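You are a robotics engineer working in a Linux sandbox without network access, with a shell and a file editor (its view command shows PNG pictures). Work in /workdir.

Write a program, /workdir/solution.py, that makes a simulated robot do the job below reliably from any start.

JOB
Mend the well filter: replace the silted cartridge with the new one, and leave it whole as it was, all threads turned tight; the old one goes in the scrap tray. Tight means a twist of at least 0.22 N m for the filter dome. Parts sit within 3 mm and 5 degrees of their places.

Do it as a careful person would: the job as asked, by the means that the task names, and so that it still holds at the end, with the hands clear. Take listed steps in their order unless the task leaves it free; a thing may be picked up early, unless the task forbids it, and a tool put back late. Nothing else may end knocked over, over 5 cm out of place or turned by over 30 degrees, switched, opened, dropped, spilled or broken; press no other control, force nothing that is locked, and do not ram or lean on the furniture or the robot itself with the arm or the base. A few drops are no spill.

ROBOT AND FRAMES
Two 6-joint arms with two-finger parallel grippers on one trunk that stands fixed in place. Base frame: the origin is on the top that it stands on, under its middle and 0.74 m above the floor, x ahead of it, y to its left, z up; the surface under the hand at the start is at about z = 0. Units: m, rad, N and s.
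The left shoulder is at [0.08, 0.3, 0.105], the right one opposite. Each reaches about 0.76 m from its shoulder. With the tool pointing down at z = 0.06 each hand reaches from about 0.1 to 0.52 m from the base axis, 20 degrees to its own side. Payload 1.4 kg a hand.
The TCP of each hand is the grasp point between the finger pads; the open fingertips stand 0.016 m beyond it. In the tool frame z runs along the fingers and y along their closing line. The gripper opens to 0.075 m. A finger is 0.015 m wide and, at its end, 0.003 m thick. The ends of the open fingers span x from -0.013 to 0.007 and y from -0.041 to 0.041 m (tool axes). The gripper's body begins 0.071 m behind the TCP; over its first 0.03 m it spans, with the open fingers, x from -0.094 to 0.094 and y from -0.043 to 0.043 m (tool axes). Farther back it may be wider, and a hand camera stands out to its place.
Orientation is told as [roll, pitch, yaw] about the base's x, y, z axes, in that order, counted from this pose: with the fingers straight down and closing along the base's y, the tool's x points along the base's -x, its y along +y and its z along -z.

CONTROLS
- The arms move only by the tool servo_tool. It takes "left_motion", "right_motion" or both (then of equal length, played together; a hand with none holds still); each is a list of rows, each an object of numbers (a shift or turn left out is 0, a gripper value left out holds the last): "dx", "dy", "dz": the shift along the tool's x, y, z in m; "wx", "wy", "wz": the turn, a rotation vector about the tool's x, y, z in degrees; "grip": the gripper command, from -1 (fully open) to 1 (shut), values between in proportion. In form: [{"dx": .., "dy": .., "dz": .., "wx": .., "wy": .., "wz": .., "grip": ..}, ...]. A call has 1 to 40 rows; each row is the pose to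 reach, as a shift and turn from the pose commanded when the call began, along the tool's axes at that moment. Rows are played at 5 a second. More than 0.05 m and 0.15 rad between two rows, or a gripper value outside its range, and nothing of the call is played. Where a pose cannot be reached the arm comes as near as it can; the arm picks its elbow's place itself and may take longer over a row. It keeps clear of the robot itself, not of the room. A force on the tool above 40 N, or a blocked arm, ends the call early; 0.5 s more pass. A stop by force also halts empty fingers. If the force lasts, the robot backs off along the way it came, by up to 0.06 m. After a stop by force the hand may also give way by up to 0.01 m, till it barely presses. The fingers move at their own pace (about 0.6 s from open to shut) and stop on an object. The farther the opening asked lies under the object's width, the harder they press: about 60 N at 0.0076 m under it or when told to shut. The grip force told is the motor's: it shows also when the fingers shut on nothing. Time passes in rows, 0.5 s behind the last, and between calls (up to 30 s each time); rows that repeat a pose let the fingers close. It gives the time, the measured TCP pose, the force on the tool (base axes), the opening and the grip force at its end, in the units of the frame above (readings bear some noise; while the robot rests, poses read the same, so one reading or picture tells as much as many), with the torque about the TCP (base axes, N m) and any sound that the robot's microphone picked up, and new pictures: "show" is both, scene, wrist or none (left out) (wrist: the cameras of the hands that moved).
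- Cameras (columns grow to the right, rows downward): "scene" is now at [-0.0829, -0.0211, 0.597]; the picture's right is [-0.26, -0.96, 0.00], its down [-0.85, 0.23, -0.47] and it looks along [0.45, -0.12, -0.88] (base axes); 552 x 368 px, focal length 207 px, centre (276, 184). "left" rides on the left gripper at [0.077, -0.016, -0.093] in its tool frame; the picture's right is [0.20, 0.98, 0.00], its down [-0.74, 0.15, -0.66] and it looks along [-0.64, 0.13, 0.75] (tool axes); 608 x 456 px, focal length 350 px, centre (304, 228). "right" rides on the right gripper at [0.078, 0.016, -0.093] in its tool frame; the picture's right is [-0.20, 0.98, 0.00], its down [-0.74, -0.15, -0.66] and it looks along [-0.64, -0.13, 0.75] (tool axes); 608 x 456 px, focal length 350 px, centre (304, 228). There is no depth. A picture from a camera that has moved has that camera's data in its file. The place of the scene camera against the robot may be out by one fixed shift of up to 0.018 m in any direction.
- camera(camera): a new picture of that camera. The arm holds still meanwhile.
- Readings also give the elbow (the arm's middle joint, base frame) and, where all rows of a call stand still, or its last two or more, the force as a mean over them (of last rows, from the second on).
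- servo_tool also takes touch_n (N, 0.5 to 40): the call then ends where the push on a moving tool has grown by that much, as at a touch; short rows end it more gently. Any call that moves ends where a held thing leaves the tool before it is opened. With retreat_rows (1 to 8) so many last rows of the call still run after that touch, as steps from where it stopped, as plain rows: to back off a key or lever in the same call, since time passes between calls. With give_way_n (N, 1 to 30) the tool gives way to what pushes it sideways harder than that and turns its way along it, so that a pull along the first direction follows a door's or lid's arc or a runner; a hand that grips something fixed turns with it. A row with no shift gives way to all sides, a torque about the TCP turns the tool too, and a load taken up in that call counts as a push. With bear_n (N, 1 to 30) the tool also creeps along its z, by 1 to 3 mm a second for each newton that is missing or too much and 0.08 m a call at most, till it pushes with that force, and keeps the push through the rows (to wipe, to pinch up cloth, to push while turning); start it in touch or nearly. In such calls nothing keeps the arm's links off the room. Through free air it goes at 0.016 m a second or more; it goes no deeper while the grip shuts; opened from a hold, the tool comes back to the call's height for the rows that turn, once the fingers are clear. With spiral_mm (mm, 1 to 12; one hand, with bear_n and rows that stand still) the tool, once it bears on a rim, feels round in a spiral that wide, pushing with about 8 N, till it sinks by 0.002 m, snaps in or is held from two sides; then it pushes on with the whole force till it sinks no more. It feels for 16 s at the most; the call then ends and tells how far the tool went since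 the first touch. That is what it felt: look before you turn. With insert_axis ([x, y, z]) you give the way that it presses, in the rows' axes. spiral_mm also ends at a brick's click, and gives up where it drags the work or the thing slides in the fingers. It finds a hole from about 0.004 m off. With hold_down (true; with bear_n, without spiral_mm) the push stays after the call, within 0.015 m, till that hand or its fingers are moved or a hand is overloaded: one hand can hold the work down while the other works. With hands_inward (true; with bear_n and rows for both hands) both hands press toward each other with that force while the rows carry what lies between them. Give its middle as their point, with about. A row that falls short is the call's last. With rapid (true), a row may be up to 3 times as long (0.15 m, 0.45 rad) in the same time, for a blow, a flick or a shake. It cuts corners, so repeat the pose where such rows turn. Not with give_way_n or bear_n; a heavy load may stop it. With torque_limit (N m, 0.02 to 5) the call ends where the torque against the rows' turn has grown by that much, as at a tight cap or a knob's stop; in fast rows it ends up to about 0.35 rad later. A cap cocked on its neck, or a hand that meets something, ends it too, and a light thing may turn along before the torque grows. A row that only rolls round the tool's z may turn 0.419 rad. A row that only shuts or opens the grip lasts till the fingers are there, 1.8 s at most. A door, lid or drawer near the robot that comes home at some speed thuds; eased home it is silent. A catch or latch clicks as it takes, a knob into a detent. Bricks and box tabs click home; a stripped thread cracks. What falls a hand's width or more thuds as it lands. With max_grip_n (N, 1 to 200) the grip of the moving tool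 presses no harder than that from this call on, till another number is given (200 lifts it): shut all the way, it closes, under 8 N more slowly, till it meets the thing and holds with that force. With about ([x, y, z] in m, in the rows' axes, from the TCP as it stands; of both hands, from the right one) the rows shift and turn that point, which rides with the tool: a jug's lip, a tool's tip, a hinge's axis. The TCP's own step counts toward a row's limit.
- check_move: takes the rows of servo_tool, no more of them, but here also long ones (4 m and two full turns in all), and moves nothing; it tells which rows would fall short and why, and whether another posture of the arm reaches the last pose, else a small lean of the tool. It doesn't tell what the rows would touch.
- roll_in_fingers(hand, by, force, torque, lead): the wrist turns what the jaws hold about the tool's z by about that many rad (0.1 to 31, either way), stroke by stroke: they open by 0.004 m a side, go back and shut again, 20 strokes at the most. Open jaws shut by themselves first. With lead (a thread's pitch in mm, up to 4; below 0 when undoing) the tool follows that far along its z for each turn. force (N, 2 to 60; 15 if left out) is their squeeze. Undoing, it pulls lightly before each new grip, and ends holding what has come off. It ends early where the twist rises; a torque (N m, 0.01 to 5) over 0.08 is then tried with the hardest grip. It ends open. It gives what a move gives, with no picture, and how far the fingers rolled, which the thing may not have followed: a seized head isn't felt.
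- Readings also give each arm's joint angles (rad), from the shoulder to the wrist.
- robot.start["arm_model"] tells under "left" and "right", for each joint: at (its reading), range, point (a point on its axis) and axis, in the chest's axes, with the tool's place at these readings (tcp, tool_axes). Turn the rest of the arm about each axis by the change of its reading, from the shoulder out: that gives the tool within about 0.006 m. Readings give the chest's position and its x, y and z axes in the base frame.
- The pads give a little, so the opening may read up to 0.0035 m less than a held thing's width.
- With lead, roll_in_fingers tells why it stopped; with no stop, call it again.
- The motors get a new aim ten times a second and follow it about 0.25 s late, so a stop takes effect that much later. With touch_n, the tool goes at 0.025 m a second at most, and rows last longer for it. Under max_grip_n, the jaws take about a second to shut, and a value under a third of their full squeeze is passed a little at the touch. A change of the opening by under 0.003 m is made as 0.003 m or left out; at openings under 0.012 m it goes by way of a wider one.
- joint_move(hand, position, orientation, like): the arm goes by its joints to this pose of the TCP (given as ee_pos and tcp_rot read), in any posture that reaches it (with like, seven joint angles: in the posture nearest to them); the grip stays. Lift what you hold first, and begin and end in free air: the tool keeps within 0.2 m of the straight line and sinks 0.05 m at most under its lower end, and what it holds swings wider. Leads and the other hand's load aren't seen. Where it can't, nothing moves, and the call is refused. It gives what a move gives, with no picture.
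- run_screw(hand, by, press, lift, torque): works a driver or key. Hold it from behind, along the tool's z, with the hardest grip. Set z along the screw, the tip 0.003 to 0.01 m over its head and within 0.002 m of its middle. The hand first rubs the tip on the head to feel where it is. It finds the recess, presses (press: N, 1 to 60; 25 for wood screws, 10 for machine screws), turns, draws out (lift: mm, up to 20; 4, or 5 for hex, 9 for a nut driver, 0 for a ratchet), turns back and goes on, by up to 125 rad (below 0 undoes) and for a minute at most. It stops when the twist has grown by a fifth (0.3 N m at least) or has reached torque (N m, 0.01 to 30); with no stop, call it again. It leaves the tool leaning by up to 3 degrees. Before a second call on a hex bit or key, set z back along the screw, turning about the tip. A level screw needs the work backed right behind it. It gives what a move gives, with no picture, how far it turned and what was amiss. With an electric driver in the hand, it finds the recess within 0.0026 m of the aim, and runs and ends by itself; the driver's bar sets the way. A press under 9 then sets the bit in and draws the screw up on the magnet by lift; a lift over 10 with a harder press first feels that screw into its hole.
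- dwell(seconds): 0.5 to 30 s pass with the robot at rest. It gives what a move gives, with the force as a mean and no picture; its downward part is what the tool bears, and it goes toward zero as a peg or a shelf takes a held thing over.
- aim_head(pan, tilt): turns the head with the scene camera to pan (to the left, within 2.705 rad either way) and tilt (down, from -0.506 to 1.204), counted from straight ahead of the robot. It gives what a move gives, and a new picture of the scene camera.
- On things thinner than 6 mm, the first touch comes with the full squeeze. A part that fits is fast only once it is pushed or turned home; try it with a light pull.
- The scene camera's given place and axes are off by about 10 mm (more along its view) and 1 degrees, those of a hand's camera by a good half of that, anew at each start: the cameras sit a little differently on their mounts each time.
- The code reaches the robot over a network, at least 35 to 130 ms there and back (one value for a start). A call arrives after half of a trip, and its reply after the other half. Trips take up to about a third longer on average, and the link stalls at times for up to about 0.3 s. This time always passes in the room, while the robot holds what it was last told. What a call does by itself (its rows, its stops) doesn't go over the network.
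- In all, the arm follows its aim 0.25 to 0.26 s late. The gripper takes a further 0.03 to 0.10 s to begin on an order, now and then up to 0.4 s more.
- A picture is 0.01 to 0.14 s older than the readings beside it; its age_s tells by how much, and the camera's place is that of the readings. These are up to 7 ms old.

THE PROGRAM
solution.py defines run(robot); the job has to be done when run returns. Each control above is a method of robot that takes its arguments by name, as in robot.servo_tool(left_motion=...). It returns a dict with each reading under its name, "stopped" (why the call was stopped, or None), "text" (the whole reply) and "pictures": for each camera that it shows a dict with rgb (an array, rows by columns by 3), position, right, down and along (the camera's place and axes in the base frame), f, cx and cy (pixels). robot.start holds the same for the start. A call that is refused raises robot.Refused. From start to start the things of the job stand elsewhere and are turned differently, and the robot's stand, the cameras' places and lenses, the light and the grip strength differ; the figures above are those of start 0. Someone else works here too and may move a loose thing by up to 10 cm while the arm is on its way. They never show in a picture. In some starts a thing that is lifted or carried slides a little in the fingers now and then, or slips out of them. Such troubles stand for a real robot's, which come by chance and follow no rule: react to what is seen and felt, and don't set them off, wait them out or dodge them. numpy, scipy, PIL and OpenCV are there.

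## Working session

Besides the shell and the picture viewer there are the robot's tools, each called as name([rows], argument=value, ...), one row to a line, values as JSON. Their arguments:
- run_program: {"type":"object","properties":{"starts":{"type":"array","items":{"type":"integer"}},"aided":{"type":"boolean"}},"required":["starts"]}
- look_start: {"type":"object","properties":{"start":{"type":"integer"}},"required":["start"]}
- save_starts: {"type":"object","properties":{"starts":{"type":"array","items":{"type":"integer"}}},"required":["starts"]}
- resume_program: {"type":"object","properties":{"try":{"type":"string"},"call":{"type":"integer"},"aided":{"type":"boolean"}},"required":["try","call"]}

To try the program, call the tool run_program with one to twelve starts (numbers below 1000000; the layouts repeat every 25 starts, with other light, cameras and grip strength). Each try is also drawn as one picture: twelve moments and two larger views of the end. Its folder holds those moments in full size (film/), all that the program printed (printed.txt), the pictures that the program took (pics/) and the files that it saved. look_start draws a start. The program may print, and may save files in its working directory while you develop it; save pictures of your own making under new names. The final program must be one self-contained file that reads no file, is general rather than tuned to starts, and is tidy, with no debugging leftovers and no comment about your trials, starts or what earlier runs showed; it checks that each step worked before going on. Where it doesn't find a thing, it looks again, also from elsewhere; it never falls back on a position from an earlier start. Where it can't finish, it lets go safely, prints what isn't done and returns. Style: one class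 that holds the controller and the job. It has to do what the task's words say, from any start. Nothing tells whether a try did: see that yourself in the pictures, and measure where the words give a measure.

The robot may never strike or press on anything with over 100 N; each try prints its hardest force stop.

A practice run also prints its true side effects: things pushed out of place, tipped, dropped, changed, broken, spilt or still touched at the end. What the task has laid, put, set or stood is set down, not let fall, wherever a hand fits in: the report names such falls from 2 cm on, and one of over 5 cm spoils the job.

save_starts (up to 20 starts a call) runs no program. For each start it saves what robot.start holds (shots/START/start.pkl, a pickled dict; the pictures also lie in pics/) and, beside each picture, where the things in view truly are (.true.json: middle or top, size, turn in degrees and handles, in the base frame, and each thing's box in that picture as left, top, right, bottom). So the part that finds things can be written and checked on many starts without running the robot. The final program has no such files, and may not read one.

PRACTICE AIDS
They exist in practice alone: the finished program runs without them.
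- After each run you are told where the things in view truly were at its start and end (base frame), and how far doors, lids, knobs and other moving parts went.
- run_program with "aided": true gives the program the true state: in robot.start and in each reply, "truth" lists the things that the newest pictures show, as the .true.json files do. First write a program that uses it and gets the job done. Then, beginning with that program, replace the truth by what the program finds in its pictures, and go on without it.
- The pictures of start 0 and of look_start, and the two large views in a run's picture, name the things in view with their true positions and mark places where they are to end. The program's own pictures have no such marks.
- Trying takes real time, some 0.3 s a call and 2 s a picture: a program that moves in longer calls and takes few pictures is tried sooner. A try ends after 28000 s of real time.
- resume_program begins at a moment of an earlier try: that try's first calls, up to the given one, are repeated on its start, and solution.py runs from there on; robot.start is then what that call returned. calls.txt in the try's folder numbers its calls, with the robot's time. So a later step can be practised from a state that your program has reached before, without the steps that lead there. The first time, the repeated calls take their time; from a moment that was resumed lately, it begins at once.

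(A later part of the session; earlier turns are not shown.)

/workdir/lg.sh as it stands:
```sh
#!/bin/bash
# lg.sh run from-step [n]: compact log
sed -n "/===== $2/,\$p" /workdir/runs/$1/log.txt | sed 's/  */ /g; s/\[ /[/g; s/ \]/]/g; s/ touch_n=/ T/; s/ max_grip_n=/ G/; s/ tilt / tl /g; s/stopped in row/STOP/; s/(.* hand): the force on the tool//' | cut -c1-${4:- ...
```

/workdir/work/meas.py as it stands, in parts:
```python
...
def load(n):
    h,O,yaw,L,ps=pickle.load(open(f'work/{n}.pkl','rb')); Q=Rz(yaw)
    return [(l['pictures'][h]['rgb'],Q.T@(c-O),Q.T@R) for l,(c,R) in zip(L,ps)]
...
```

```bash
cd /workdir && ./lg.sh 024_start31 remove_dome 230 150
```

```text
81 ===== remove_dome
81 parking -> @[324.7 -368.2 0.]
81 TAKE dome @[324.7 -368.2 0.] [332s]
81 plan -> (right 0.332 0.500)
82 t=178 r n=8 [-26.9 -15. 204.3] yaw 29 tl 19.0 F [2 0 3] Mz 0.07 w 0.0747 
83 fit True {'filter': 0.72, 'dome': 0.62} tool [0.1 -0.3 0.] moved [-0.1 -0.1 -0.] err[-0.2 -0.1 -0.5] tl 0.2/0 dyaw -0 true 74
83 fit True {'filter': 0.72, 'dome': 0.61} tool [-0. 0. 0.] moved [-0. 0. 0.] err[-0.3 -0.1 -0.5] tl 0.2/0 dyaw -0 true 74
84 t=179 r n=2 [-0.8 -0.3 199.6] yaw 28 tl 19.0 F [-4 -1 -4] Mz -0.02 w 0.0747 
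84 GRASP dome @[239.8 -198.3 159.] [337s]
85 t=181 r n=5 T12 [-0.1 -0.1 185.7] yaw 28 tl 19.2 F [4 3 3] Mz -0.08 w 0.0747 
86 t=182 r n=5 T12 [-1.5 -1. 172.7] yaw 29 tl 18.8 F [2 2 3] Mz -0.04 w 0.0747 
87 t=184 r n=5 T12 [0.6 0.1 158.9] yaw 29 tl 18.9 F [2 2 3] Mz -0.03 w 0.0747 
88 t=185 r n=1 [0.6 0.2 159.2] yaw 29 tl 19.2 F [2 3 1] Mz -0.09 w 0.0747 
89 t=187 r n=4 G200 [0. 0.2 158.8] yaw 29 tl 19.4 F [4 3 5] Mz -0.06 w 0.0123 
90 fit True {'filter': 0.83, 'dome': 0.54} tool [-0.2 -0.4 -0.1] moved [0.4 0.2 -0.1] err[0.1 -0.1 -0.5] tl 0.3/0 dyaw -0 true 74
91 t=189 r n=4 [-0.7 -0.8 170.6] yaw 29 tl 19.1 F [-2 -1 -5] Mz -0.01 w 0.0123 <dome err[-0.7 -0.7 -0.5] tl 0.0/0 dyaw 0 true 74>
92 t=190 r n=5 [0.2 -0.1 183.2] yaw 29 tl 19.0 F [-3 -2 -5] Mz 0.0 w 0.0123 <dome err[-0.8 -0. -0.9] tl 0.0/0 dyaw 0 true 74>
93 t=192 r n=4 [-0.9 -0.1 194.6] yaw 29 tl 19.3 F [-2 -3 -6] Mz 0.01 w 0.0123 <dome err[-0.7 -1. -0.6] tl 0.3/1 dyaw 0 true 74>
94 t=193 r n=5 [-0.4 -0.5 205.6] yaw 29 tl 19.6 F [-3 -2 -7] Mz 0.07 w 0.0123 <dome err[-1. -1.2 -0.6] tl 0.6/1 dyaw -0 true 74>
95 t=195 r n=5 [0.4 -0.4 219.8] yaw 29 tl 19.4 F [-3 -2 -6] Mz 0.06 w 0.0123 <dome err[-0.3 -1.2 -0.3] tl 0.4/1 dyaw 0 true 74>
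96 t=196 r n=4 [-0.5 -0.5 229.9] yaw 29 tl 19.1 F [-3 -2 -7] Mz 0.04 w 0.0123 <dome err[-1.4 -0.5 -0.2] tl 0.1/0 dyaw 0 true 74>
96 PUT dome @[324.7 -368.2 0.] None [363s]
96 BRING dome @[324.7 -368.2 0.] [363s]
97 fit True {'filter': 0.0, 'dome': 0.55} tool [0. 0. -0.] moved [0.3 0.1 0.1] err[-1.3 -0.4 -0.1] tl 0.3/0 dyaw 0 true 74
98 t=201 r n=17 [83.2 -169.6 120.6] yaw -16 tl 18.8 F [5 -1 1] Mz 0.01 w 0.0123 <dome err[0.5 1.6 0.6] tl 0.2/0 dyaw 0 true 29>
99 fit True {'filter': 0.0, 'dome': 0.49} tool [-0. -0. -0.] moved [0. -0. -0.] err[0.5 1.6 0.6] tl 0.1/0 dyaw 0 true 29
99 bring -> -0.252
99 LOWER dome @[324.7 -368.2 0.] -0.252 [374s]
100 t=202 r n=2 [85.4 -168.4 115.6] yaw -14 tl 18.6 F [0 1 2] Mz -0.1 w 0.0123 <dome err[0.7 0.3 0.6] tl 0.5/1 dyaw 0 true 31>
101 t=203 r n=1 [85.9 -170.4 115.8] yaw -14 tl 18.9 F [2 1 2] Mz -0.05 w 0.0123 <dome err[0.4 0.2 0.7] tl 0.4/1 dyaw 0 true 31>
102 t=204 r n=1 [85.1 -171.1 114.9] yaw -14 tl 18.9 F [5 0 2] Mz -0.01 w 0.0123 <dome err[0.6 0.4 0.8] tl 0.3/1 dyaw 0 true 31>
103 t=205 r n=1 [84.2 -170.8 115.5] yaw -14 tl 19.0 F [4 0 0] Mz -0.05 w 0.0123 <dome err[-0.2 -0.3 0.4] tl 0.4/1 dyaw 0 true 31>
104 t=206 r n=4 T8 [83.7 -168.8 107.7] yaw -14 tl 19.0 F [-1 -1 2] Mz 0.08 w 0.0123 <dome err[0.3 1. -0.3] tl 0.6/1 dyaw 1 true 30>
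105 t=208 r n=4 T8 [82.5 -169.8 98.] yaw -15 tl 18.5 F [-1 0 2] Mz -0.01 w 0.0123 <dome err[0.7 -0.4 -0.1] tl 0.2/1 dyaw 0 true 30> STOP 4  changed by
106 t=209 r n=2 T6 [82.5 -170.2 97.9] yaw -15 tl 18.5 F [-4 2 0] Mz -0.04 w 0.0123 <dome err[0.7 -0.9 -0.2] tl 0.2/1 dyaw 0 true 30> STOP 2  changed b
106 lower -> True
106 LET_GO dome @[324.7 -368.2 0.] None [390s]
107 t=211 r n=2 [83. -170.1 97.5] yaw -15 tl 18.4 F [-5 1 -3] Mz 0.0 w 0.075 <dome err[1.1 -0.7 0.4] tl 0.4/0 dyaw -1 true 31>
108 t=213 r n=7 [83.8 -170.4 116.7] yaw -15 tl 18.8 F [1 1 -3] Mz -0.03 w 0.075 
109 t=215 r n=7 [81.7 -170.3 138.2] yaw -15 tl 18.7 F [-2 2 -4] Mz -0.01 w 0.075 
110 t=216 r n=2 [55. -161.6 157.2] yaw -15 tl 18.5 F [0 -1 -2] Mz 0.07 w 0.075 
111 search dome hand 0.68 [83.5 -169.9 0.] -15
111 fit True {'filter': 0.0, 'dome': 0.52} tool [0.1 -0.2 -1.] moved [0.5 1.1 0.] err[2.4 0.4 -0.5] tl 0.0/0 dyaw -1 true 31
111 fit True {'filter': 0.0, 'dome': 0.5} tool [0. -0.1 -0.] moved [-0. -0.1 0.1] err[2.4 0.4 -0.4] tl 0.1/0 dyaw -1 true 31
111 ===== remove_screen
111 parking -> @[177.1 -7.2 0.]
111 TAKE screen @[177.1 -7.2 0.] [399s]
111 plan -> (right 0.175 0.513)
112 t=220 r n=11 [-27.1 -16.6 150.1] yaw 29 tl 9.9 F [2 2 3] Mz -0.06 w 0.075 
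113 fit True {'filter': 0.65, 'screen': 0.54, 'bung': 0.72} tool [0.3 -0.7 0.2] moved [-0.3 -0.1 -0.4] err[-0.3 -0.1 -0.9] tl 0.1/0
114 t=222 r n=2 [0.2 0.6 129.6] yaw 30 tl 9.7 F [-2 -2 -2] Mz -0.03 w 0.075 
114 GRASP screen @[239.9 -198.4 89.6] [407s]
115 t=224 r n=7 T12 [0.3 -0.1 110.9] yaw 30 tl 10.0 F [3 1 2] Mz -0.03 w 0.075 
116 t=226 r n=8 T12 [0.6 -0.2 89.8] yaw 30 tl 10.4 F [0 1 1] Mz -0.02 w 0.075 
117 t=227 r n=1 [-0.7 0.1 89.5] yaw 29 tl 9.9 F [-2 -1 -1] Mz 0.05 w 0.075 
118 t=229 r n=4 G50 [-2. 0.6 89.8] yaw 29 tl 9.7 F [-2 -2 0] Mz -0.02 w 0.0543 
119 skip screen err[-0.3 -1.1 -0.9] tl 0.1/0
120 t=231 r n=4 [-2.2 0. 100.3] yaw 29 tl 9.6 F [0 1 -5] Mz 0.02 w 0.0543 <scre err[-0.5 -1.8 -0.3] tl 0.0/0>
121 t=232 r n=5 [-1.8 -0.1 113.4] yaw 29 tl 9.7 F [-1 0 -5] Mz 0.02 w 0.0543 <scre err[-0.1 -1.9 -0.2] tl 0.1/0>
122 t=234 r n=4 [-2.2 1. 124.9] yaw 29 tl 9.7 F [-1 -2 -3] Mz 0.0 w 0.0543 <scre err[-0.5 -0.8 -0.7] tl 0.1/0>
123 t=235 r n=4 [-1.3 0.8 137.1] yaw 29 tl 9.9 F [-4 -3 -4] Mz 0.01 w 0.0543 <scre err[-0.5 -1.9 -0.5] tl 0.4/1>
124 t=237 r n=4 [-2.6 0.9 148.1] yaw 29 tl 9.6 F [-2 -2 -5] Mz 0.04 w 0.0543 <scre err[-0.9 -0.9 -1.5] tl 0.1/0>
125 t=238 r n=5 [-2.3 1.4 160.4] yaw 29 tl 9.6 F [-3 -2 -5] Mz 0.01 w 0.0543 <scre err[-0.5 -1.4 -1.2] tl 0.1/0>
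125 PUT screen @[177.1 -7.2 0.] None [442s]
125 BRING screen @[177.1 -7.2 0.] [442s]
126 skip screen err[-0.5 -1.4 -1.2] tl 0.1/0
127 t=242 r n=16 [-63.9 189.6 74.7] yaw 68 tl 9.5 F [0 0 3] Mz -0.08 w 0.0543 <scre err[0.4 -1.1 -1.] tl 0.1/0>
128 skip screen err[0.4 -1.1 -1.] tl 0.1/0
128 bring -> 1.190
128 LOWER screen @[177.1 -7.2 0.] 1.190 [457s]
129 t=244 r n=2 [-65. 190.1 69.7] yaw 68 tl 9.7 F [0 -1 2] Mz -0.01 w 0.0543 <scre err[-0.7 -0.5 -1.] tl 0.2/0>
130 t=245 r n=4 T8 [-64.7 191.1 59.1] yaw 68 tl 9.7 F [0 0 2] Mz 0.05 w 0.0543 <scre err[-0.4 -0.6 -0.6] tl 0.2/0>
131 t=246 r n=3 T8 [-65.8 190. 50.6] yaw 68 tl 9.4 F [0 -1 2] Mz -0.04 w 0.0543 <scre err[-1.5 0.2 -1.1] tl 0.2/1>
132 t=248 r n=2 T6 [-65. 190.5 49.7] yaw 68 tl 9.5 F [-3 -6 -1] Mz -0.03 w 0.0543 <scre err[-0.6 -0.2 -1.] tl 0.1/0> STOP 2  changed by as much as was
132 lower -> True
132 LET_GO screen @[177.1 -7.2 0.] None [468s]
133 t=249 r n=2 [-65.1 191.4 50.3] yaw 69 tl 9.6 F [0 1 2] Mz -0.06 w 0.075 <scre err[-0.8 0.7 -0.4] tl 0.0/0>
134 t=251 r n=5 [-65.4 191.6 62.2] yaw 69 tl 9.6 F [1 0 -3] Mz -0.04 w 0.075 
135 t=252 r n=5 [-65.1 190.4 76.3] yaw 69 tl 9.6 F [-1 -1 -3] Mz -0.08 w 0.075 
136 t=254 r n=5 [-64.9 191.4 90.] yaw 69 tl 9.6 F [1 0 -3] Mz -0.05 w 0.075 
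137 t=255 r n=2 [-75.8 163.8 109.9] yaw 69 tl 9.5 F [3 4 1] Mz -0.06 w 0.075 
138 search screen hand 0.98 [-64.2 193.1 0.] 0
138 fit True {'filter': 0.35, 'bung': 0.55, 'screen': 0.66} tool [1.6 -0.8 -1.2] moved [0.7 -3.2 0.] err[-0.9 -1.3 -0.5] tl 0.0/0
138 ===== scrap_old_cartridge
138 TAKE old cartridge @[487.4 -445.3 4.] [478s]
138 plan -> (right 0.279 0.513)
139 t=260 r n=12 [-25.8 -14.9 146.8] yaw 30 tl 15.8 F [3 2 2] Mz 0.07 w 0.075 
140 fit True {'filter': 0.64, 'old ca': 0.48} tool [-0.5 0.5 0.1] moved [-0.2 0.1 -0.1] err[-1.1 -0.9 -0.1] tl 0.0/0
141 t=261 r n=2 [-1.4 0.2 126.3] yaw 29 tl 16.0 F [0 0 0] Mz 0.11 w 0.075 
141 GRASP old cartridge @[240.1 -198.1 85.9] [486s]
142 t=263 r n=5 T12 [0.3 2.1 113.] yaw 29 tl 16.3 F [1 0 3] Mz 0.08 w 0.075 
143 t=264 r n=5 T12 [-0.3 0.2 99.4] yaw 29 tl 16.1 F [-1 -1 2] Mz -0.04 w 0.075 
144 t=266 r n=5 T12 [1.4 -0.5 86.1] yaw 29 tl 16.0 F [0 0 2] Mz -0.06 w 0.075 
145 t=267 r n=1 [0.6 1.1 85.6] yaw 29 tl 16.1 F [4 2 2] Mz 0.02 w 0.075 
146 t=268 r n=1 [0.9 0.6 85.9] yaw 29 tl 16.2 F [3 3 1] Mz -0.05 w 0.075 
147 t=270 r n=4 G45 [-0.3 0.3 85.9] yaw 29 tl 16.4 F [4 2 2] Mz 0.05 w 0.046 
148 skip old cartridge err[-1.1 0.1 -0.1] tl 0.0/0
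149 t=272 r n=4 [-1.5 0.3 93.9] yaw 29 tl 16.3 F [0 0 -5] Mz 0.03 w 0.046 <old err[-1.4 0.1 -0.] tl 0.2/0>
150 t=273 r n=4 [-1. -0. 105.6] yaw 29 tl 16.3 F [-1 -1 -4] Mz 0.06 w 0.046 <old err[-0.9 -0.2 -0.3] tl 0.2/0>
151 t=275 r n=4 [-0.6 0.2 115.4] yaw 29 tl 16.4 F [-3 -1 -4] Mz 0.03 w 0.046 <old err[-1.4 -0. -0.5] tl 0.0/0>
152 t=276 r n=3 [0.3 -0.1 124.3] yaw 29 tl 16.5 F [-3 -2 -5] Mz 0.01 w 0.046 <old err[-0.4 -1.2 -0.6] tl 0.1/0>
153 t=277 r n=4 [-0.5 0.4 134.2] yaw 29 tl 16.5 F [-3 -3 -5] Mz 0.03 w 0.046 <old err[-1.3 0.2 -0.7] tl 0.1/0>
153 PUT old cartridge @[487.4 -445.3 4.] tray [509s]
153 BRING old cartridge @[487.4 -445.3 4.] [509s]
154 skip old cartridge err[-1.3 0.2 -0.7] tl 0.1/0
155 t=283 r n=21 [248.3 -243.2 104.2] yaw -33 tl 15.6 F [9 -2 2] Mz 0.03 w 0.046 <old err[-0.5 2.3 -2.8] tl 0.8/1>
156 skip old cartridge err[-0.5 2.3 -2.8] tl 0.8/1
156 bring -> -0.590
156 LOWER old cartridge @[487.4 -445.3 4.] -0.590 [522s]
157 t=284 r n=2 [246.8 -246. 99.5] yaw -34 tl 16.3 F [10 -2 2] Mz 0.02 w 0.046 <old err[-0.7 0.4 -2.5] tl 0.3/0>
158 t=285 r n=1 [249.8 -247. 103.] yaw -34 tl 17.3 F [0 0 -1] Mz 0.08 w 0.046 <old err[-1.3 0.3 -2.9] tl 0.9/1>
159 t=286 r n=1 [247.4 -247.2 99.1] yaw -34 tl 16.6 F [2 -1 1] Mz 0.05 w 0.046 <old err[-1. 0.1 -2.9] tl 0.3/1>
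160 t=286 r n=1 [246.6 -246.3 98.3] yaw -34 tl 16.5 F [-1 1 -3] Mz 0.04 w 0.046 <old err[-0.9 1. -2.7] tl 0.2/1>
161 t=287 r n=1 [245.9 -246.3 99.] yaw -34 tl 16.6 F [8 -2 -1] Mz 0.04 w 0.046 <old err[-0.5 1. -1.9] tl 0.3/1>
162 t=289 r n=4 T8 [246. -247. 92.2] yaw -34 tl 16.6 F [5 -2 2] Mz 0.04 w 0.046 <old err[-1.4 0.3 -2.8] tl 0.3/1>
163 t=290 r n=4 T8 [245.7 -245.1 78.7] yaw -34 tl 16.3 F [10 -2 2] Mz 0.0 w 0.046 <old err[-0.8 2.3 -2.3] tl 0.3/1>
164 t=292 r n=3 T8 [246.7 -247.1 73.5] yaw -33 tl 16.6 F [0 0 1] Mz -0.04 w 0.046 <old err[-0.7 1.2 -2.5] tl 0.2/1>
165 t=293 r n=4 T8 [248.5 -246.5 62.2] yaw -34 tl 16.4 F [-1 0 2] Mz 0.06 w 0.046 <old err[-1. 1.9 -3.7] tl 0.1/1>
166 t=294 r n=2 T6 [247.6 -246.3 59.] yaw -34 tl 16.3 F [6 -2 4] Mz 0.04 w 0.046 <old err[-0.9 2.1 -3.] tl 0.1/0> STOP 2  changed by as much as was as
166 lower -> True
166 LET_GO old cartridge @[487.4 -445.3 4.] tray [541s]
167 t=296 r n=2 [247.8 -246.6 59.] yaw -34 tl 16.3 F [-6 1 -1] Mz 0.07 w 0.0749 <old err[-0.7 1.8 -3.] tl 0.1/0>
168 t=297 r n=5 [249.9 -247.2 71.4] yaw -34 tl 16.8 F [-5 2 -4] Mz 0.03 w 0.0749 
169 t=299 r n=5 [248.3 -247.3 86.3] yaw -34 tl 16.5 F [-5 0 -2] Mz 0.01 w 0.0749 
170 t=301 r n=5 [246.2 -246.3 96.2] yaw -34 tl 16.2 F [-2 0 -4] Mz 0.06 w 0.0749 
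171 t=302 r n=2 [221.7 -229.1 118.2] yaw -34 tl 15.8 F [8 -3 2] Mz 0.1 w 0.0749 
172 fit True {'filter': 0.0, 'old ca': 0.67} tool [-0.5 -0.5 1.2] moved [0.5 0.1 -0.6] err[-0.6 1.7 -0.6] tl 0.2/0
172 ===== fit_new_cartridge
172 TAKE new cartridge @[240.2 -198.2 28.] [551s]
172 plan -> (right 0.175 -0.005)
173 t=306 r n=9 [202.7 -103.4 117.] yaw -0 tl 10.4 F [7 0 2] Mz -0.07 w 0.0749 
174 search new cartridge hand 1.0 [224.8 -100.7 0.] 0
174 fit True {'filter': 0.0, 'new ca': 0.87} tool [-0.1 0. 1.1] moved [1.8 -0.1 -0.] err[-0.3 0.7 -0.] tl 0.0/0
175 t=307 r n=2 [227. -101.8 100.4] yaw -0 tl 10.3 F [-8 0 -3] Mz 0.07 w 0.0749 
175 GRASP new cartridge @[466.8 -299.1 58.] [558s]
176 t=309 r n=5 T12 [227. -101. 86.6] yaw -0 tl 10.1 F [-1 0 3] Mz 0.05 w 0.0749 
177 t=310 r n=5 T12 [225.6 -100.3 70.3] yaw -0 tl 9.8 F [3 0 1] Mz 0.05 w 0.0749 
178 t=312 r n=5 T12 [227.4 -101.2 59.7] yaw -0 tl 10.1 F [-1 0 3] Mz 0.04 w 0.0749 
179 t=313 r n=1 [227.4 -100.9 58.3] yaw -0 tl 10.1 F [3 0 3] Mz 0.06 w 0.0749 
180 t=315 r n=4 G45 [227.4 -100.8 57.8] yaw -0 tl 10.2 F [4 0 2] Mz 0.04 w 0.0469 
181 fit True {'filter': 0.0, 'new ca': 0.57} tool [-0. 0. 0.] moved [0.7 -0. -0.2] err[-0.2 0.6 -0.2] tl 1.0/0
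182 t=317 r n=3 [226. -101.3 63.9] yaw -1 tl 9.9 F [-1 1 -4] Mz 0.04 w 0.0469 <new err[-0.7 0.2 -0.1] tl 0.7/0>
183 t=318 r n=4 [227.7 -100.4 74.5] yaw -1 tl 10.1 F [-7 -1 -4] Mz 0.01 w 0.0469 <new err[-0.9 1. -0.4] tl 0.9/0>
184 t=319 r n=3 [226.4 -100.7 79.9] yaw -1 tl 10.3 F [1 0 -5] Mz 0.01 w 0.0469 <new err[-0.1 0.8 -0.] tl 1.1/0>
184 PUT new cartridge @[240.2 -198.2 28.] filter [578s]
184 BRING new cartridge @[240.2 -198.2 28.] [578s]
185 fit True {'filter': 0.0, 'new ca': 0.65} tool [0. 0. 0.] moved [-0.2 0. 0.] err[-0.2 0.8 0.] tl 1.0/0
186 t=324 r n=15 [1.4 1.7 130.4] yaw 30 tl 9.0 F [4 3 3] Mz -0.06 w 0.0469 <new err[0.2 -1. -0.5] tl 0.3/1>
187 fit True {'filter': 0.7, 'new ca': 0.57} tool [-0.2 0.2 -0.] moved [-0.4 0.1 -0.] err[-0.1 -0.8 -0.6] tl 0.6/1
187 bring -> 0.513
187 LOWER new cartridge @[240.2 -198.2 28.] 0.513 [589s]
188 t=325 r n=1 [1.9 0.9 128.8] yaw 29 tl 9.6 F [3 2 1] Mz 0.06 w 0.0469 <new err[0. -0.9 -0.1] tl 0.3/1>
189 t=326 r n=1 [0.8 0.6 128.7] yaw 29 tl 10.0 F [4 3 2] Mz 0.04 w 0.0469 <new err[-1. -0.2 -0.2] tl 0.5/1>
190 t=327 r n=4 T8 [0.9 0.7 119.5] yaw 29 tl 9.9 F [3 2 2] Mz 0.06 w 0.0469 <new err[-0.9 -0. -0.4] tl 0.5/1>
191 t=329 r n=5 T8 [1.2 -0.1 107.7] yaw 29 tl 10.0 F [2 2 3] Mz -0.04 w 0.0469 <new err[0.4 -0.9 -0.2] tl 0.6/0>
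192 t=330 r n=4 T8 [1.2 0.2 97.] yaw 30 tl 9.6 F [0 0 1] Mz -0.07 w 0.0469 <new err[-0.8 -0.5 -0.9] tl 0.1/1>
193 t=332 r n=4 T8 [0.5 1.6 86.] yaw 30 tl 9.2 F [4 2 4] Mz 0.1 w 0.0469 <new err[-0.7 0.9 0.] tl 0.4/1>
194 t=333 r n=2 T6 [0.5 1.2 85.9] yaw 29 tl 9.5 F [1 1 2] Mz 0.03 w 0.0469 <new err[-0.6 0.5 -0.1] tl 0.2/1> STOP 2  changed by as much as was asked; 
194 lower -> True
194 LET_GO new cartridge @[240.2 -198.2 28.] filter [602s]
195 t=334 r n=2 [1.8 1. 85.5] yaw 29 tl 9.2 F [3 3 1] Mz 0.04 w 0.0749 <new err[0.6 0.3 -0.5] tl 0.5/0>
196 t=336 r n=7 [3.2 1.6 105.4] yaw 29 tl 9.6 F [0 0 -4] Mz 0.01 w 0.0749 
197 t=338 r n=7 [1.4 0.9 126.2] yaw 29 tl 9.3 F [-4 -2 -3] Mz 0.0 w 0.0749 
198 t=339 r n=2 [-23.1 -11.7 144.4] yaw 29 tl 9.3 F [2 0 1] Mz 0.08 w 0.0749 
199 fit True {'filter': 0.64, 'new ca': 0.9} tool [-0.4 -1. -0.1] moved [-0.6 -0. -0.5] err[-0.8 -0.1 -0.5] tl 0.4/0
199 ===== refit_screen
199 TAKE screen @[240.2 -198.2 40.] [611s]
199 plan -> (right 0.175 1.190)
200 t=344 r n=12 [-73.5 161.7 114.7] yaw 69 tl 10.5 F [0 2 2] Mz -0.06 w 0.0749 
201 search screen hand 0.99 [-63.5 190.9 0.] 0
201 fit True {'filter': 0.33, 'bung': 0.62, 'screen': 0.62} tool [0.2 0.4 0.1] moved [-0.1 -1.2 0.] err[-1. -1.4 -0.5] tl 0.0/0
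202 t=345 r n=2 [-63.6 188.5 90.3] yaw 68 tl 9.9 F [-2 -5 -2] Mz 0.09 w 0.0749 
202 GRASP screen @[176.7 -8.6 50.] [620s]
203 t=347 r n=5 T12 [-64.5 189.7 77.3] yaw 68 tl 9.8 F [2 -1 3] Mz 0.09 w 0.0749 
204 t=348 r n=5 T12 [-63.2 189.2 63.] yaw 68 tl 10.1 F [0 0 2] Mz -0.04 w 0.0749 
205 t=350 r n=5 T12 [-63.3 189. 50.7] yaw 68 tl 10.2 F [0 -1 3] Mz -0.08 w 0.0749 
206 t=351 r n=1 [-64.1 190.8 49.2] yaw 68 tl 9.9 F [-2 -7 -2] Mz 0.07 w 0.0749 
207 t=352 r n=1 [-63.6 189. 49.3] yaw 68 tl 9.7 F [2 6 0] Mz 0.04 w 0.0749 
208 t=354 r n=4 G50 [-64.6 187.9 49.] yaw 68 tl 9.5 F [2 4 0] Mz 0.05 w 0.0543 
209 skip screen err[1. -1.5 -0.5] tl 0.0/0
210 t=355 r n=4 [-63.5 189.4 60.9] yaw 68 tl 9.5 F [0 1 -4] Mz 0.06 w 0.0543 <scre err[0.1 -0.9 0.4] tl 0.0/0>
211 t=357 r n=5 [-64.1 188. 72.9] yaw 68 tl 9.6 F [0 0 -4] Mz 0.03 w 0.0543 <scre err[0.5 -1.3 0.4] tl 0.1/0>
211 PUT screen @[240.2 -198.2 40.] filter [638s]
211 BRING screen @[240.2 -198.2 40.] [638s]
212 skip screen err[0.5 -1.3 0.4] tl 0.1/0
213 t=361 r n=17 [-4.3 -1.3 155.4] yaw 29 tl 9.5 F [0 -1 0] Mz 0.06 w 0.0543 <scre err[-1.4 -1.6 -1.2] tl 0.1/0>
214 skip screen err[-1.4 -1.6 -1.2] tl 0.1/0
214 bring -> 0.513
214 LOWER screen @[240.2 -198.2 40.] 0.513 [651s]
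215 t=363 r n=1 [-3. 0.1 154.7] yaw 30 tl 9.6 F [-1 0 0] Mz -0.02 w 0.0543 <scre err[-1. -1.1 -0.9] tl 0.1/0>
216 t=364 r n=1 [-0. -0.2 154.6] yaw 30 tl 9.6 F [-5 -1 -4] Mz -0.07 w 0.0543 <scre err[-1. -1.3 -0.9] tl 0.2/0>
217 t=364 r n=1 [-3. -1.3 153.3] yaw 30 tl 9.6 F [3 3 3] Mz -0.07 w 0.0543 <scre err[-2. -0.4 -0.2] tl 0.1/0>
218 t=365 r n=1 [-1.3 -0.8 154.8] yaw 30 tl 9.9 F [-3 -3 -4] Mz -0.07 w 0.0543 <scre err[-1.3 -0.9 -0.7] tl 0.4/1>
219 t=366 r n=1 [-3.1 -1.2 152.7] yaw 30 tl 9.5 F [4 3 2] Mz -0.05 w 0.0543 <scre err[-1.2 -0.3 -0.9] tl 0.0/0>
220 t=368 r n=4 T8 [-2.3 -1.1 143.5] yaw 30 tl 9.5 F [3 2 2] Mz -0.04 w 0.0543 <scre err[-1.3 -1.3 -0.1] tl 0.0/0>
221 t=369 r n=5 T8 [-3.3 0. 131.5] yaw 30 tl 9.5 F [1 0 2] Mz -0.01 w 0.0543 <scre err[-2.3 -0.2 -1.] tl 0.0/0>
222 t=371 r n=4 T8 [-2.4 -1.1 120.8] yaw 30 tl 9.4 F [0 1 1] Mz -0.01 w 0.0543 <scre err[-0.5 -1.3 -0.7] tl 0.1/0>
223 t=372 r n=4 T8 [-3.4 -1.4 110.2] yaw 30 tl 9.2 F [4 2 2] Mz 0.0 w 0.0543 <scre err[-1.5 -0.6 -0.4] tl 0.2/0>
224 t=374 r n=4 T8 [-1.1 -1.5 99.2] yaw 29 tl 9.5 F [4 4 2] Mz 0.02 w 0.0543 <scre err[-1.2 -1.7 -0.4] tl 0.0/0>
225 t=375 r n=4 T8 [-1.5 -0.9 90.5] yaw 29 tl 9.8 F [2 1 2] Mz 0.05 w 0.0543 <scre err[-1.5 -1. -0.] tl 0.3/1>
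226 t=376 r n=2 T6 [-2.1 -0.7 88.6] yaw 30 tl 9.9 F [-4 -2 0] Mz 0.01 w 0.0543 <scre err[-1. 0.2 -0.9] tl 0.4/1> STOP 2  changed by as much as was ask
226 lower -> True
226 LET_GO screen @[240.2 -198.2 40.] filter [684s]
227 t=378 r n=2 [-1.8 -0.9 88.4] yaw 29 tl 9.7 F [-5 -2 -1] Mz 0.07 w 0.075 <scre err[-0.9 -0. -1.2] tl 0.2/0>
228 t=379 r n=5 [-0.8 -0.4 100.5] yaw 29 tl 9.8 F [0 0 -3] Mz 0.07 w 0.075 
229 t=381 r n=5 [-1.4 -0.3 115.8] yaw 29 tl 9.8 F [0 0 -4] Mz 0.0 w 0.075 
230 t=383 r n=5 [-2.1 -1. 128.4] yaw 29 tl 9.8 F [1 0 -4] Mz -0.05 w 0.075 
231 t=384 r n=2 [-26.5 -15.4 149.3] yaw 30 tl 10.1 F [-1 -2 -3] Mz 0.07 w 0.075 
232 fit True {'filter': 0.64, 'bung': 0.73, 'screen': 0.53} tool [-0.3 -0.8 0.] moved [0.2 -0.3 -0.2] err[-0.8 -0.3 -0.7] tl 0.1/0
232 ===== refit_dome
232 TAKE dome @[240.2 -198.2 62.] [693s]
232 plan -> (right 0.332 -0.262)
233 t=387 r n=11 [52.2 -158.7 141.7] yaw -15 tl 18.9 F [1 0 2] Mz -0.06 w 0.075 
234 search dome hand 0.67 [79. -168.9 0.] -15
234 fit True {'filter': 0.0, 'dome': 0.5} tool [-0.1 -0. -0.1] moved [1.9 -0.7 0.] err[-0.7 -0.5 -0.5] tl 0.0/0 dyaw -0 true 31
234 fit True {'filter': 0.0, 'dome': 0.5} tool [-0. -0. 0.] moved [0.1 -0.1 -0.] err[-0.6 -0.5 -0.5] tl 0.1/0 dyaw -0 true 31
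235 t=388 r n=2 [81. -169.7 136.2] yaw -15 tl 18.6 F [-5 2 -3] Mz -0.06 w 0.075 
235 GRASP dome @[321.2 -367.9 97.] [699s]
236 t=391 r n=7 T12 [80.2 -170.2 113.9] yaw -14 tl 18.1 F [6 -1 3] Mz -0.06 w 0.075 
237 t=392 r n=6 T12 [81.7 -170.5 98.6] yaw -14 tl 19.3 F [5 -1 2] Mz -0.02 w 0.075 
238 t=393 r n=1 [81.6 -168.1 96.2] yaw -14 tl 19.2 F [0 -1 2] Mz 0.03 w 0.075 
239 t=394 r n=1 [81.1 -169.2 96.7] yaw -15 tl 19.5 F [4 -1 0] Mz 0.01 w 0.075 
240 t=396 r n=4 G200 [81.5 -168.5 97.4] yaw -15 tl 19.6 F [-4 1 0] Mz 0.07 w 0.0123 
241 fit True {'filter': 0.0, 'dome': 0.43} tool [0. 0. 0.] moved [0.9 1.3 0.5] err[-0.8 0.7 -0.] tl 0.1/0 dyaw 0 true 30
242 t=398 r n=3 [80.1 -168.3 104.7] yaw -15 tl 19.2 F [-3 2 -4] Mz 0.01 w 0.0123 <dome err[-0.5 0.9 0.3] tl 0.3/0 dyaw 0 true 30>
243 t=399 r n=3 [80.7 -168.7 113.3] yaw -15 tl 19.4 F [-2 0 -5] Mz 0.01 w 0.0123 <dome err[-0.8 0.6 -0.1] tl 0.2/0 dyaw 0 true 30>
244 t=400 r n=3 [81.5 -168.6 121.2] yaw -15 tl 19.8 F [1 0 -5] Mz 0.02 w 0.0123 <dome err[-0.7 0.5 -0.2] tl 0.2/0 dyaw 0 true 30>
244 PUT dome @[240.2 -198.2 62.] filter [714s]
244 BRING dome @[240.2 -198.2 62.] [714s]
245 fit True {'filter': 0.0, 'dome': 0.46} tool [0. 0. -0.] moved [-0.1 0.1 0.] err[-0.7 0.6 -0.2] tl 0.1/0 dyaw 0 true 30
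```

```bash
cd /workdir && ls runs/024_start31/pics | head -20; ls runs/ | head -40; ls work/*.png; cat shots/0/*.true.json 2>/dev/null | head -c 3000; ls shots/0 shots | head -50
```

```text
000_left.json
000_left.png
000_right.json
000_right.png
000_scene.json
000_scene.png
003_scene.json
003_scene.png
006_right.json
006_right.png
008_right.json
008_right.png
011_right.json
011_right.png
013_right.json
013_right.png
016_right.json
016_right.png
018_right.json
018_right.png
002_start1
004_start0
005_start0
006_start0
007_start0
008_start0
009_start0
010_start1
010_start15
010_start2
010_start22
010_start25
010_start4
011_start0
012_start0
013_start0
014_start1
015_start1
016_start0
016_start1
017_start0
017_start1
017_start10
017_start15
017_start2
017_start3
017_start4
017_start7
018_start15
019_start15
020_start15
021_start15
022_start15
023_start15
024_start25
024_start27
024_start29
024_start30
024_start31
024_start38
work/a.png
work/b.png
work/m0.png
work/m1.png
work/m12.png
work/m16.png
work/m4.png
work/m8.png
shots:
0
1
10
11
12
13
14
15
16
17
18
19
2
20
21
22
23
24
3
4
5
6
7
8
9

shots/0:
pics
start.pkl
```

```bash
cd /workdir && ls shots/0/pics; python - <<'E'
import json,glob
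for f in sorted(glob.glob('shots/0/pics/*.true.json'))[:3]:
    print(f); 
    for t in json.load(open(f)): print('  ',t)
E
python - <<'E'
import cv2
im=cv2.imread('/workdir/start0/pics/000_scene.png'); 
im=cv2.imread('/workdir/shots/0/pics/000_scene.png')
c=im[35:150,135:290]; cv2.imwrite('/workdir/work/a.png',cv2.resize(c,None,fx=6,fy=6,interpolation=cv2.INTER_CUBIC))
E
```

```text
000_left.json
000_left.png
000_left.true.json
000_right.json
000_right.png
000_right.true.json
000_scene.json
000_scene.png
000_scene.true.json
shots/0/pics/000_left.true.json
   time_s
   things
shots/0/pics/000_right.true.json
   time_s
   things
shots/0/pics/000_scene.true.json
   time_s
   things
```

View /workdir/runs/024_start31/film.png

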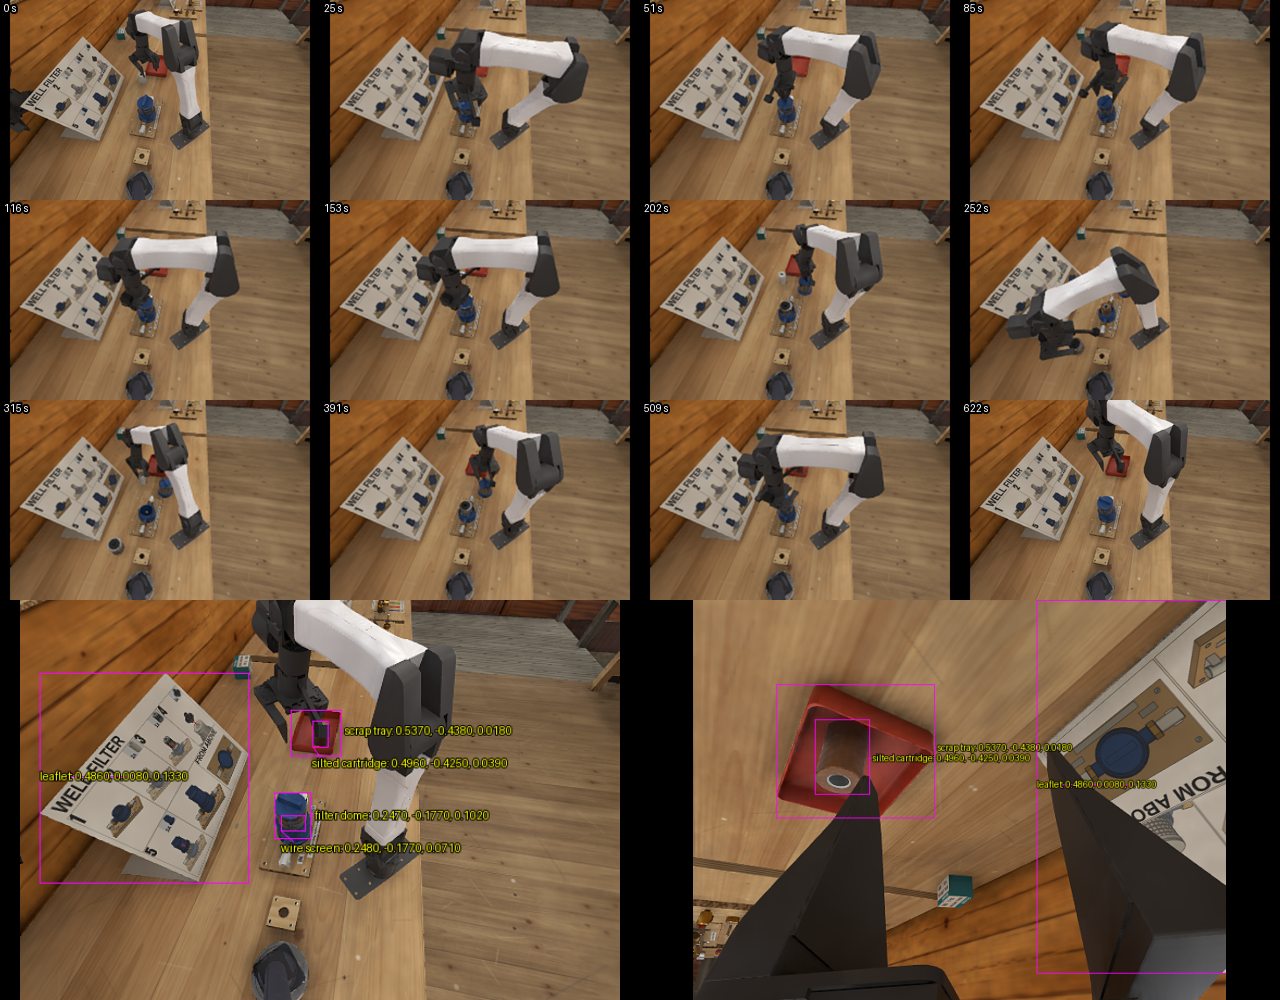

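View /workdir/work/a.png

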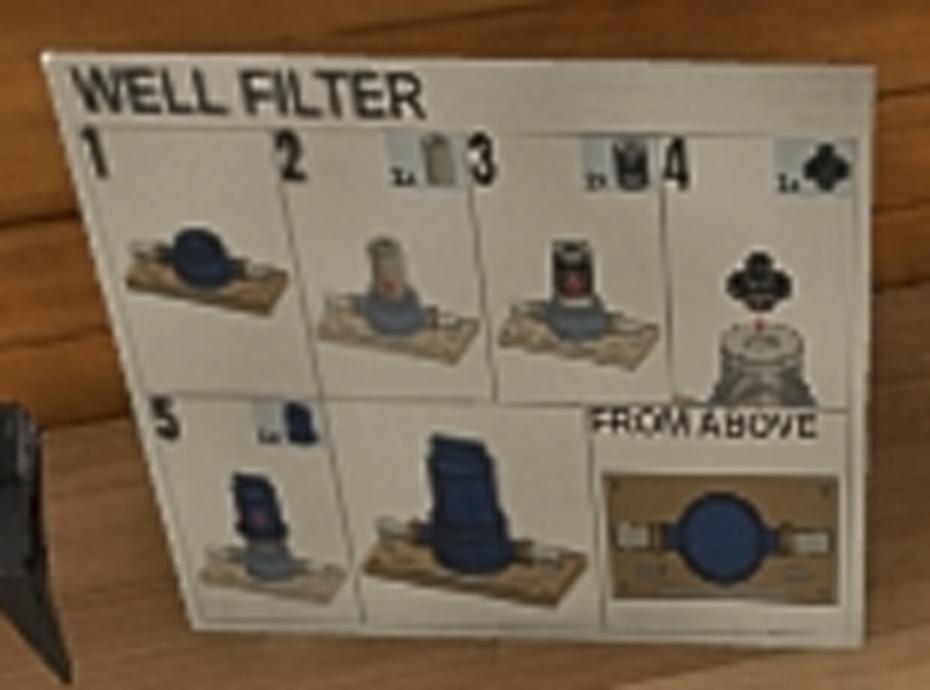

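```bash
cd /workdir && python - <<'E'
import json,glob
for t in json.load(open('shots/0/pics/000_scene.true.json'))['things']: print(t)
E
cat work/t30.py work/t35.py work/t37.py; cat work/mos.py
```

```text
{'name': 'new cartridge', 'centre': [0.073, -0.091, 0.035], 'size': [0.048, 0.048, 0.07], 'yaw': -170.0, 'tilt': 0, 'foot_top_z': [0.0, 0.07], 'box': [279, 220, 298, 244]}
{'name': 'wire screen', 'centre': [0.25, 0.1, 0.071], 'size': [0.057, 0.057, 0.061], 'yaw': -90.0, 'tilt': 0, 'foot_top_z': [0.04, 0.101], 'box': [201, 182, 220, 197]}
{'name': 'filter dome', 'centre': [0.25, 0.1, 0.102], 'size': [0.082, 0.082, 0.098], 'yaw': -90.0, 'tilt': 0, 'foot_top_z': [0.053, 0.151], 'box': [190, 166, 225, 203]}
{'name': 'scrap', 'top': [0.27, -0.29, 0.004], 'size': [0.184, 0.134], 'yaw': -90.0}
{'name': 'scrap tray', 'centre': [0.27, -0.29, 0.018], 'size': [0.19, 0.14, 0.035], 'yaw': -90.0, 'tilt': 0, 'foot_top_z': [0.0, 0.035], 'box': [296, 141, 359, 189]}
{'name': 'leaflet', 'centre': [0.568, 0.021, 0.133], 'size': [0.42, 0.193, 0.265], 'yaw': -106.0, 'tilt': 0, 'foot_top_z': [0.0, 0.265], 'box': [142, 44, 281, 143]}
{'name': 'seal grease box', 'centre': [0.665, -0.64, 0.028], 'size': [0.1, 0.065, 0.055], 'yaw': -75.0, 'tilt': 0, 'foot_top_z': [0.0, 0.055], 'box': [354, 68, 364, 85]}
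exec(open('work/dev.py').read())
from PIL import Image
def load_looks(run):
    L=pickle.load(open(f'runs/{run}/looks.pkl','rb'))
    fs=[f for f in sorted(glob.glob(f'runs/{run}/pics/*.png')) if not f.endswith('scene.png') and '/000_' not in f]
    assert len(fs)==len(L),(len(fs),len(L))
    return {n:(L[n],f) for n,f in zip(sorted(L),fs)}
def revive(entry):
    blob,f=entry; d=pickle.loads(blob); v=FilterService.__new__(FilterService)
    v.arms,v.things,v.pivot=d['arms'],d['things'],d['pivot']; v.arm=[a for a in v.arms if a.side==d['side']][0]
    pic=json.load(open(f[:-4]+'.json')); pic['rgb']=np.array(Image.open(f).convert('RGB'))
    return v,v.develop(pic,v.arm),d['truth'],pic
def state(run,step):
    d,*_=pickle.load(open(f'runs/{run}/state_{step}.pkl','rb')); v=FilterService.__new__(FilterService); vars(v).update(d); return v
exec(open('work/t30.py').read())
for s in range(25):
    st,T=shot_start(s); v=FilterService(Record(start=st))
    for a in v.arms: a.q=a.rest=v.posture(a,v.hovering(a),lean=25*DEG)
    P=lambda n:upright([*T[n]['centre'][:2],0],T[n]['yaw']*DEG)
    v.note('filter',P('filter dome')); v.pivot=v.where('filter')[:3,3]
    for n,t in ('tray','scrap tray'),('leaflet','leaflet'),('new cartridge','new cartridge'):
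        if t in T: v.note(n,P(t))
    v.arm=min(v.arms,key=lambda a:norm(a.points[0]-v.pivot)); v.overviews=[v.develop(st['pictures']['scene'])]; v.bare=lambda *a:True
    out=[]; t0=time.time()
    def mv(n,target,on=None):
        try: a,t,h=v.plan(n,target); out.append(f"{n[:3]} {a.side[0]} t{t/DEG:.0f} s{wrap(h-v.bearing(a,v.where(n)[:3,3]))/DEG:.0f} r{norm((target[:3,3]-a.points[0])[:2]):.2f}"); v.arm=a
        except RuntimeError as e: out.append(f"{n[:3]} FAIL")
        v.note(n,np.linalg.inv(v.where(on))@upright(target[:3,3],v.bearing(v.arm,target[:3,3])) if on else upright(target[:3,3],v.bearing(v.arm,target[:3,3])),on)
    v.note('dome',upright(THREAD_START*UP,v.bearing(v.arm,v.pivot)-yaw_of(v.where('filter'))),'filter'); mv('dome',v.parking('dome'))
    v.note('screen',pose(SEATS['screen']*UP),'filter'); v.note('bung',pose(SEATS['bung']*UP),'screen'); mv('screen',v.parking('screen'))
    v.note('old cartridge',pose(SEATS['old cartridge']*UP),'filter'); mv('old cartridge',v.scrap_place(),'tray')
    if 'new cartridge' in v.things: mv('new cartridge',v.seat('new cartridge'),'filter')
    mv('screen',v.seat('screen'),'filter'); mv('dome',raised(v.where('filter'),THREAD_START),'filter')
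    print(s,' | '.join(out),f"{time.time()-t0:.0f}s")
exec(open('work/t30.py').read())
exec(' '.join(sys.argv[2:]))
H=pickle.load(open('work/held.pkl','rb')); rng=np.random.default_rng(0); MID={'dome':.0485,'screen':.0305,'old cartridge':.035,'new cartridge':.035}
R={}; ims=[]; t0=time.time()
for run,n,name,e in H:
    if name[:3] not in sys.argv[1] or (run=='017_start15' and n>230): continue
    v,shot,tr,pic=revive(e)
    if tr[name] is None: continue
    th=v.things[name]; P0=v.where(name)
    if v.stands_in('filter',P0) and P0[2,3]<SEATS[name]+0.02: continue
    th.place=pose(rng.uniform(-1,1,3)*[0.004,0.0005,0.003]-[0,0,0.002],(0,rng.uniform(-6,6)*DEG,0))@th.place
    s=v.find_in_hand(shot,name); P=v.where(name); Hd=upright([0,0,0],-yaw_of(v.tool()))[:3,:3]
    c=lambda P:Hd@(apply(P,np.array([[0,0,MID[name]]]))[0]-tr[name][0])*1e3; pitch=np.degrees(np.arcsin((Hd@P[:3,2])[0])); p0=np.degrees(np.arcsin((Hd@P0[:3,2])[0]))
    R.setdefault(name,[]).append([*(c(P)-c(P0)),pitch-p0,tr[name][1],s])
    if min(norm(c(P)),norm(c(P)-c(P0)))>2.5 or abs(pitch)-tr[name][1]>2.5:
        print(run,n,name,c(P).round(1),'was',c(P0).round(1),round(pitch,1),tr[name][1],round(s,2))
        im=pic['rgb'].copy()
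        im=cv2.resize(im,None,fx=1.5,fy=1.5,interpolation=cv2.INTER_CUBIC)
        for k in (name,*v.stack(name)): draw(v,shot,k,v.where(k),im,(0,255,0),1.5)
        cv2.putText(im,f"{run} {n}",(275,70),0,0.5,(255,255,0),1); ims.append(im[30:540,270:630])
for k,r in R.items():
    r=np.array(r); ok=(r[:,4]<2)&(norm(r[:,:3])<8); print(k,len(r),'median',np.median(r[ok,:4],0).round(1),'sd',r[ok,:4].std(0).round(1),'score',np.percentile(r[:,5],[0,10,50]).round(2))
print(time.time()-t0)
if ims: mosaic(ims[:8],4)
import sys,numpy as np
from PIL import Image,ImageDraw
out=sys.argv[1]; cols=int(sys.argv[2]); sc=float(sys.argv[3]); fs=sys.argv[4:]
ims=[Image.open(f).convert('RGB') for f in fs]
w=int(max(i.width for i in ims)*sc);h=int(max(i.height for i in ims)*sc)
M=Image.new('RGB',(w*cols,h*((len(ims)+cols-1)//cols)))
for k,(i,f) in enumerate(zip(ims,fs)):
    i=i.resize((int(i.width*sc),int(i.height*sc)),Image.LANCZOS); ImageDraw.Draw(i).text((3,3),f.split('/')[-1],fill=(255,255,0))
    M.paste(i,(w*(k%cols),h*(k//cols)))
M.save(out)
```

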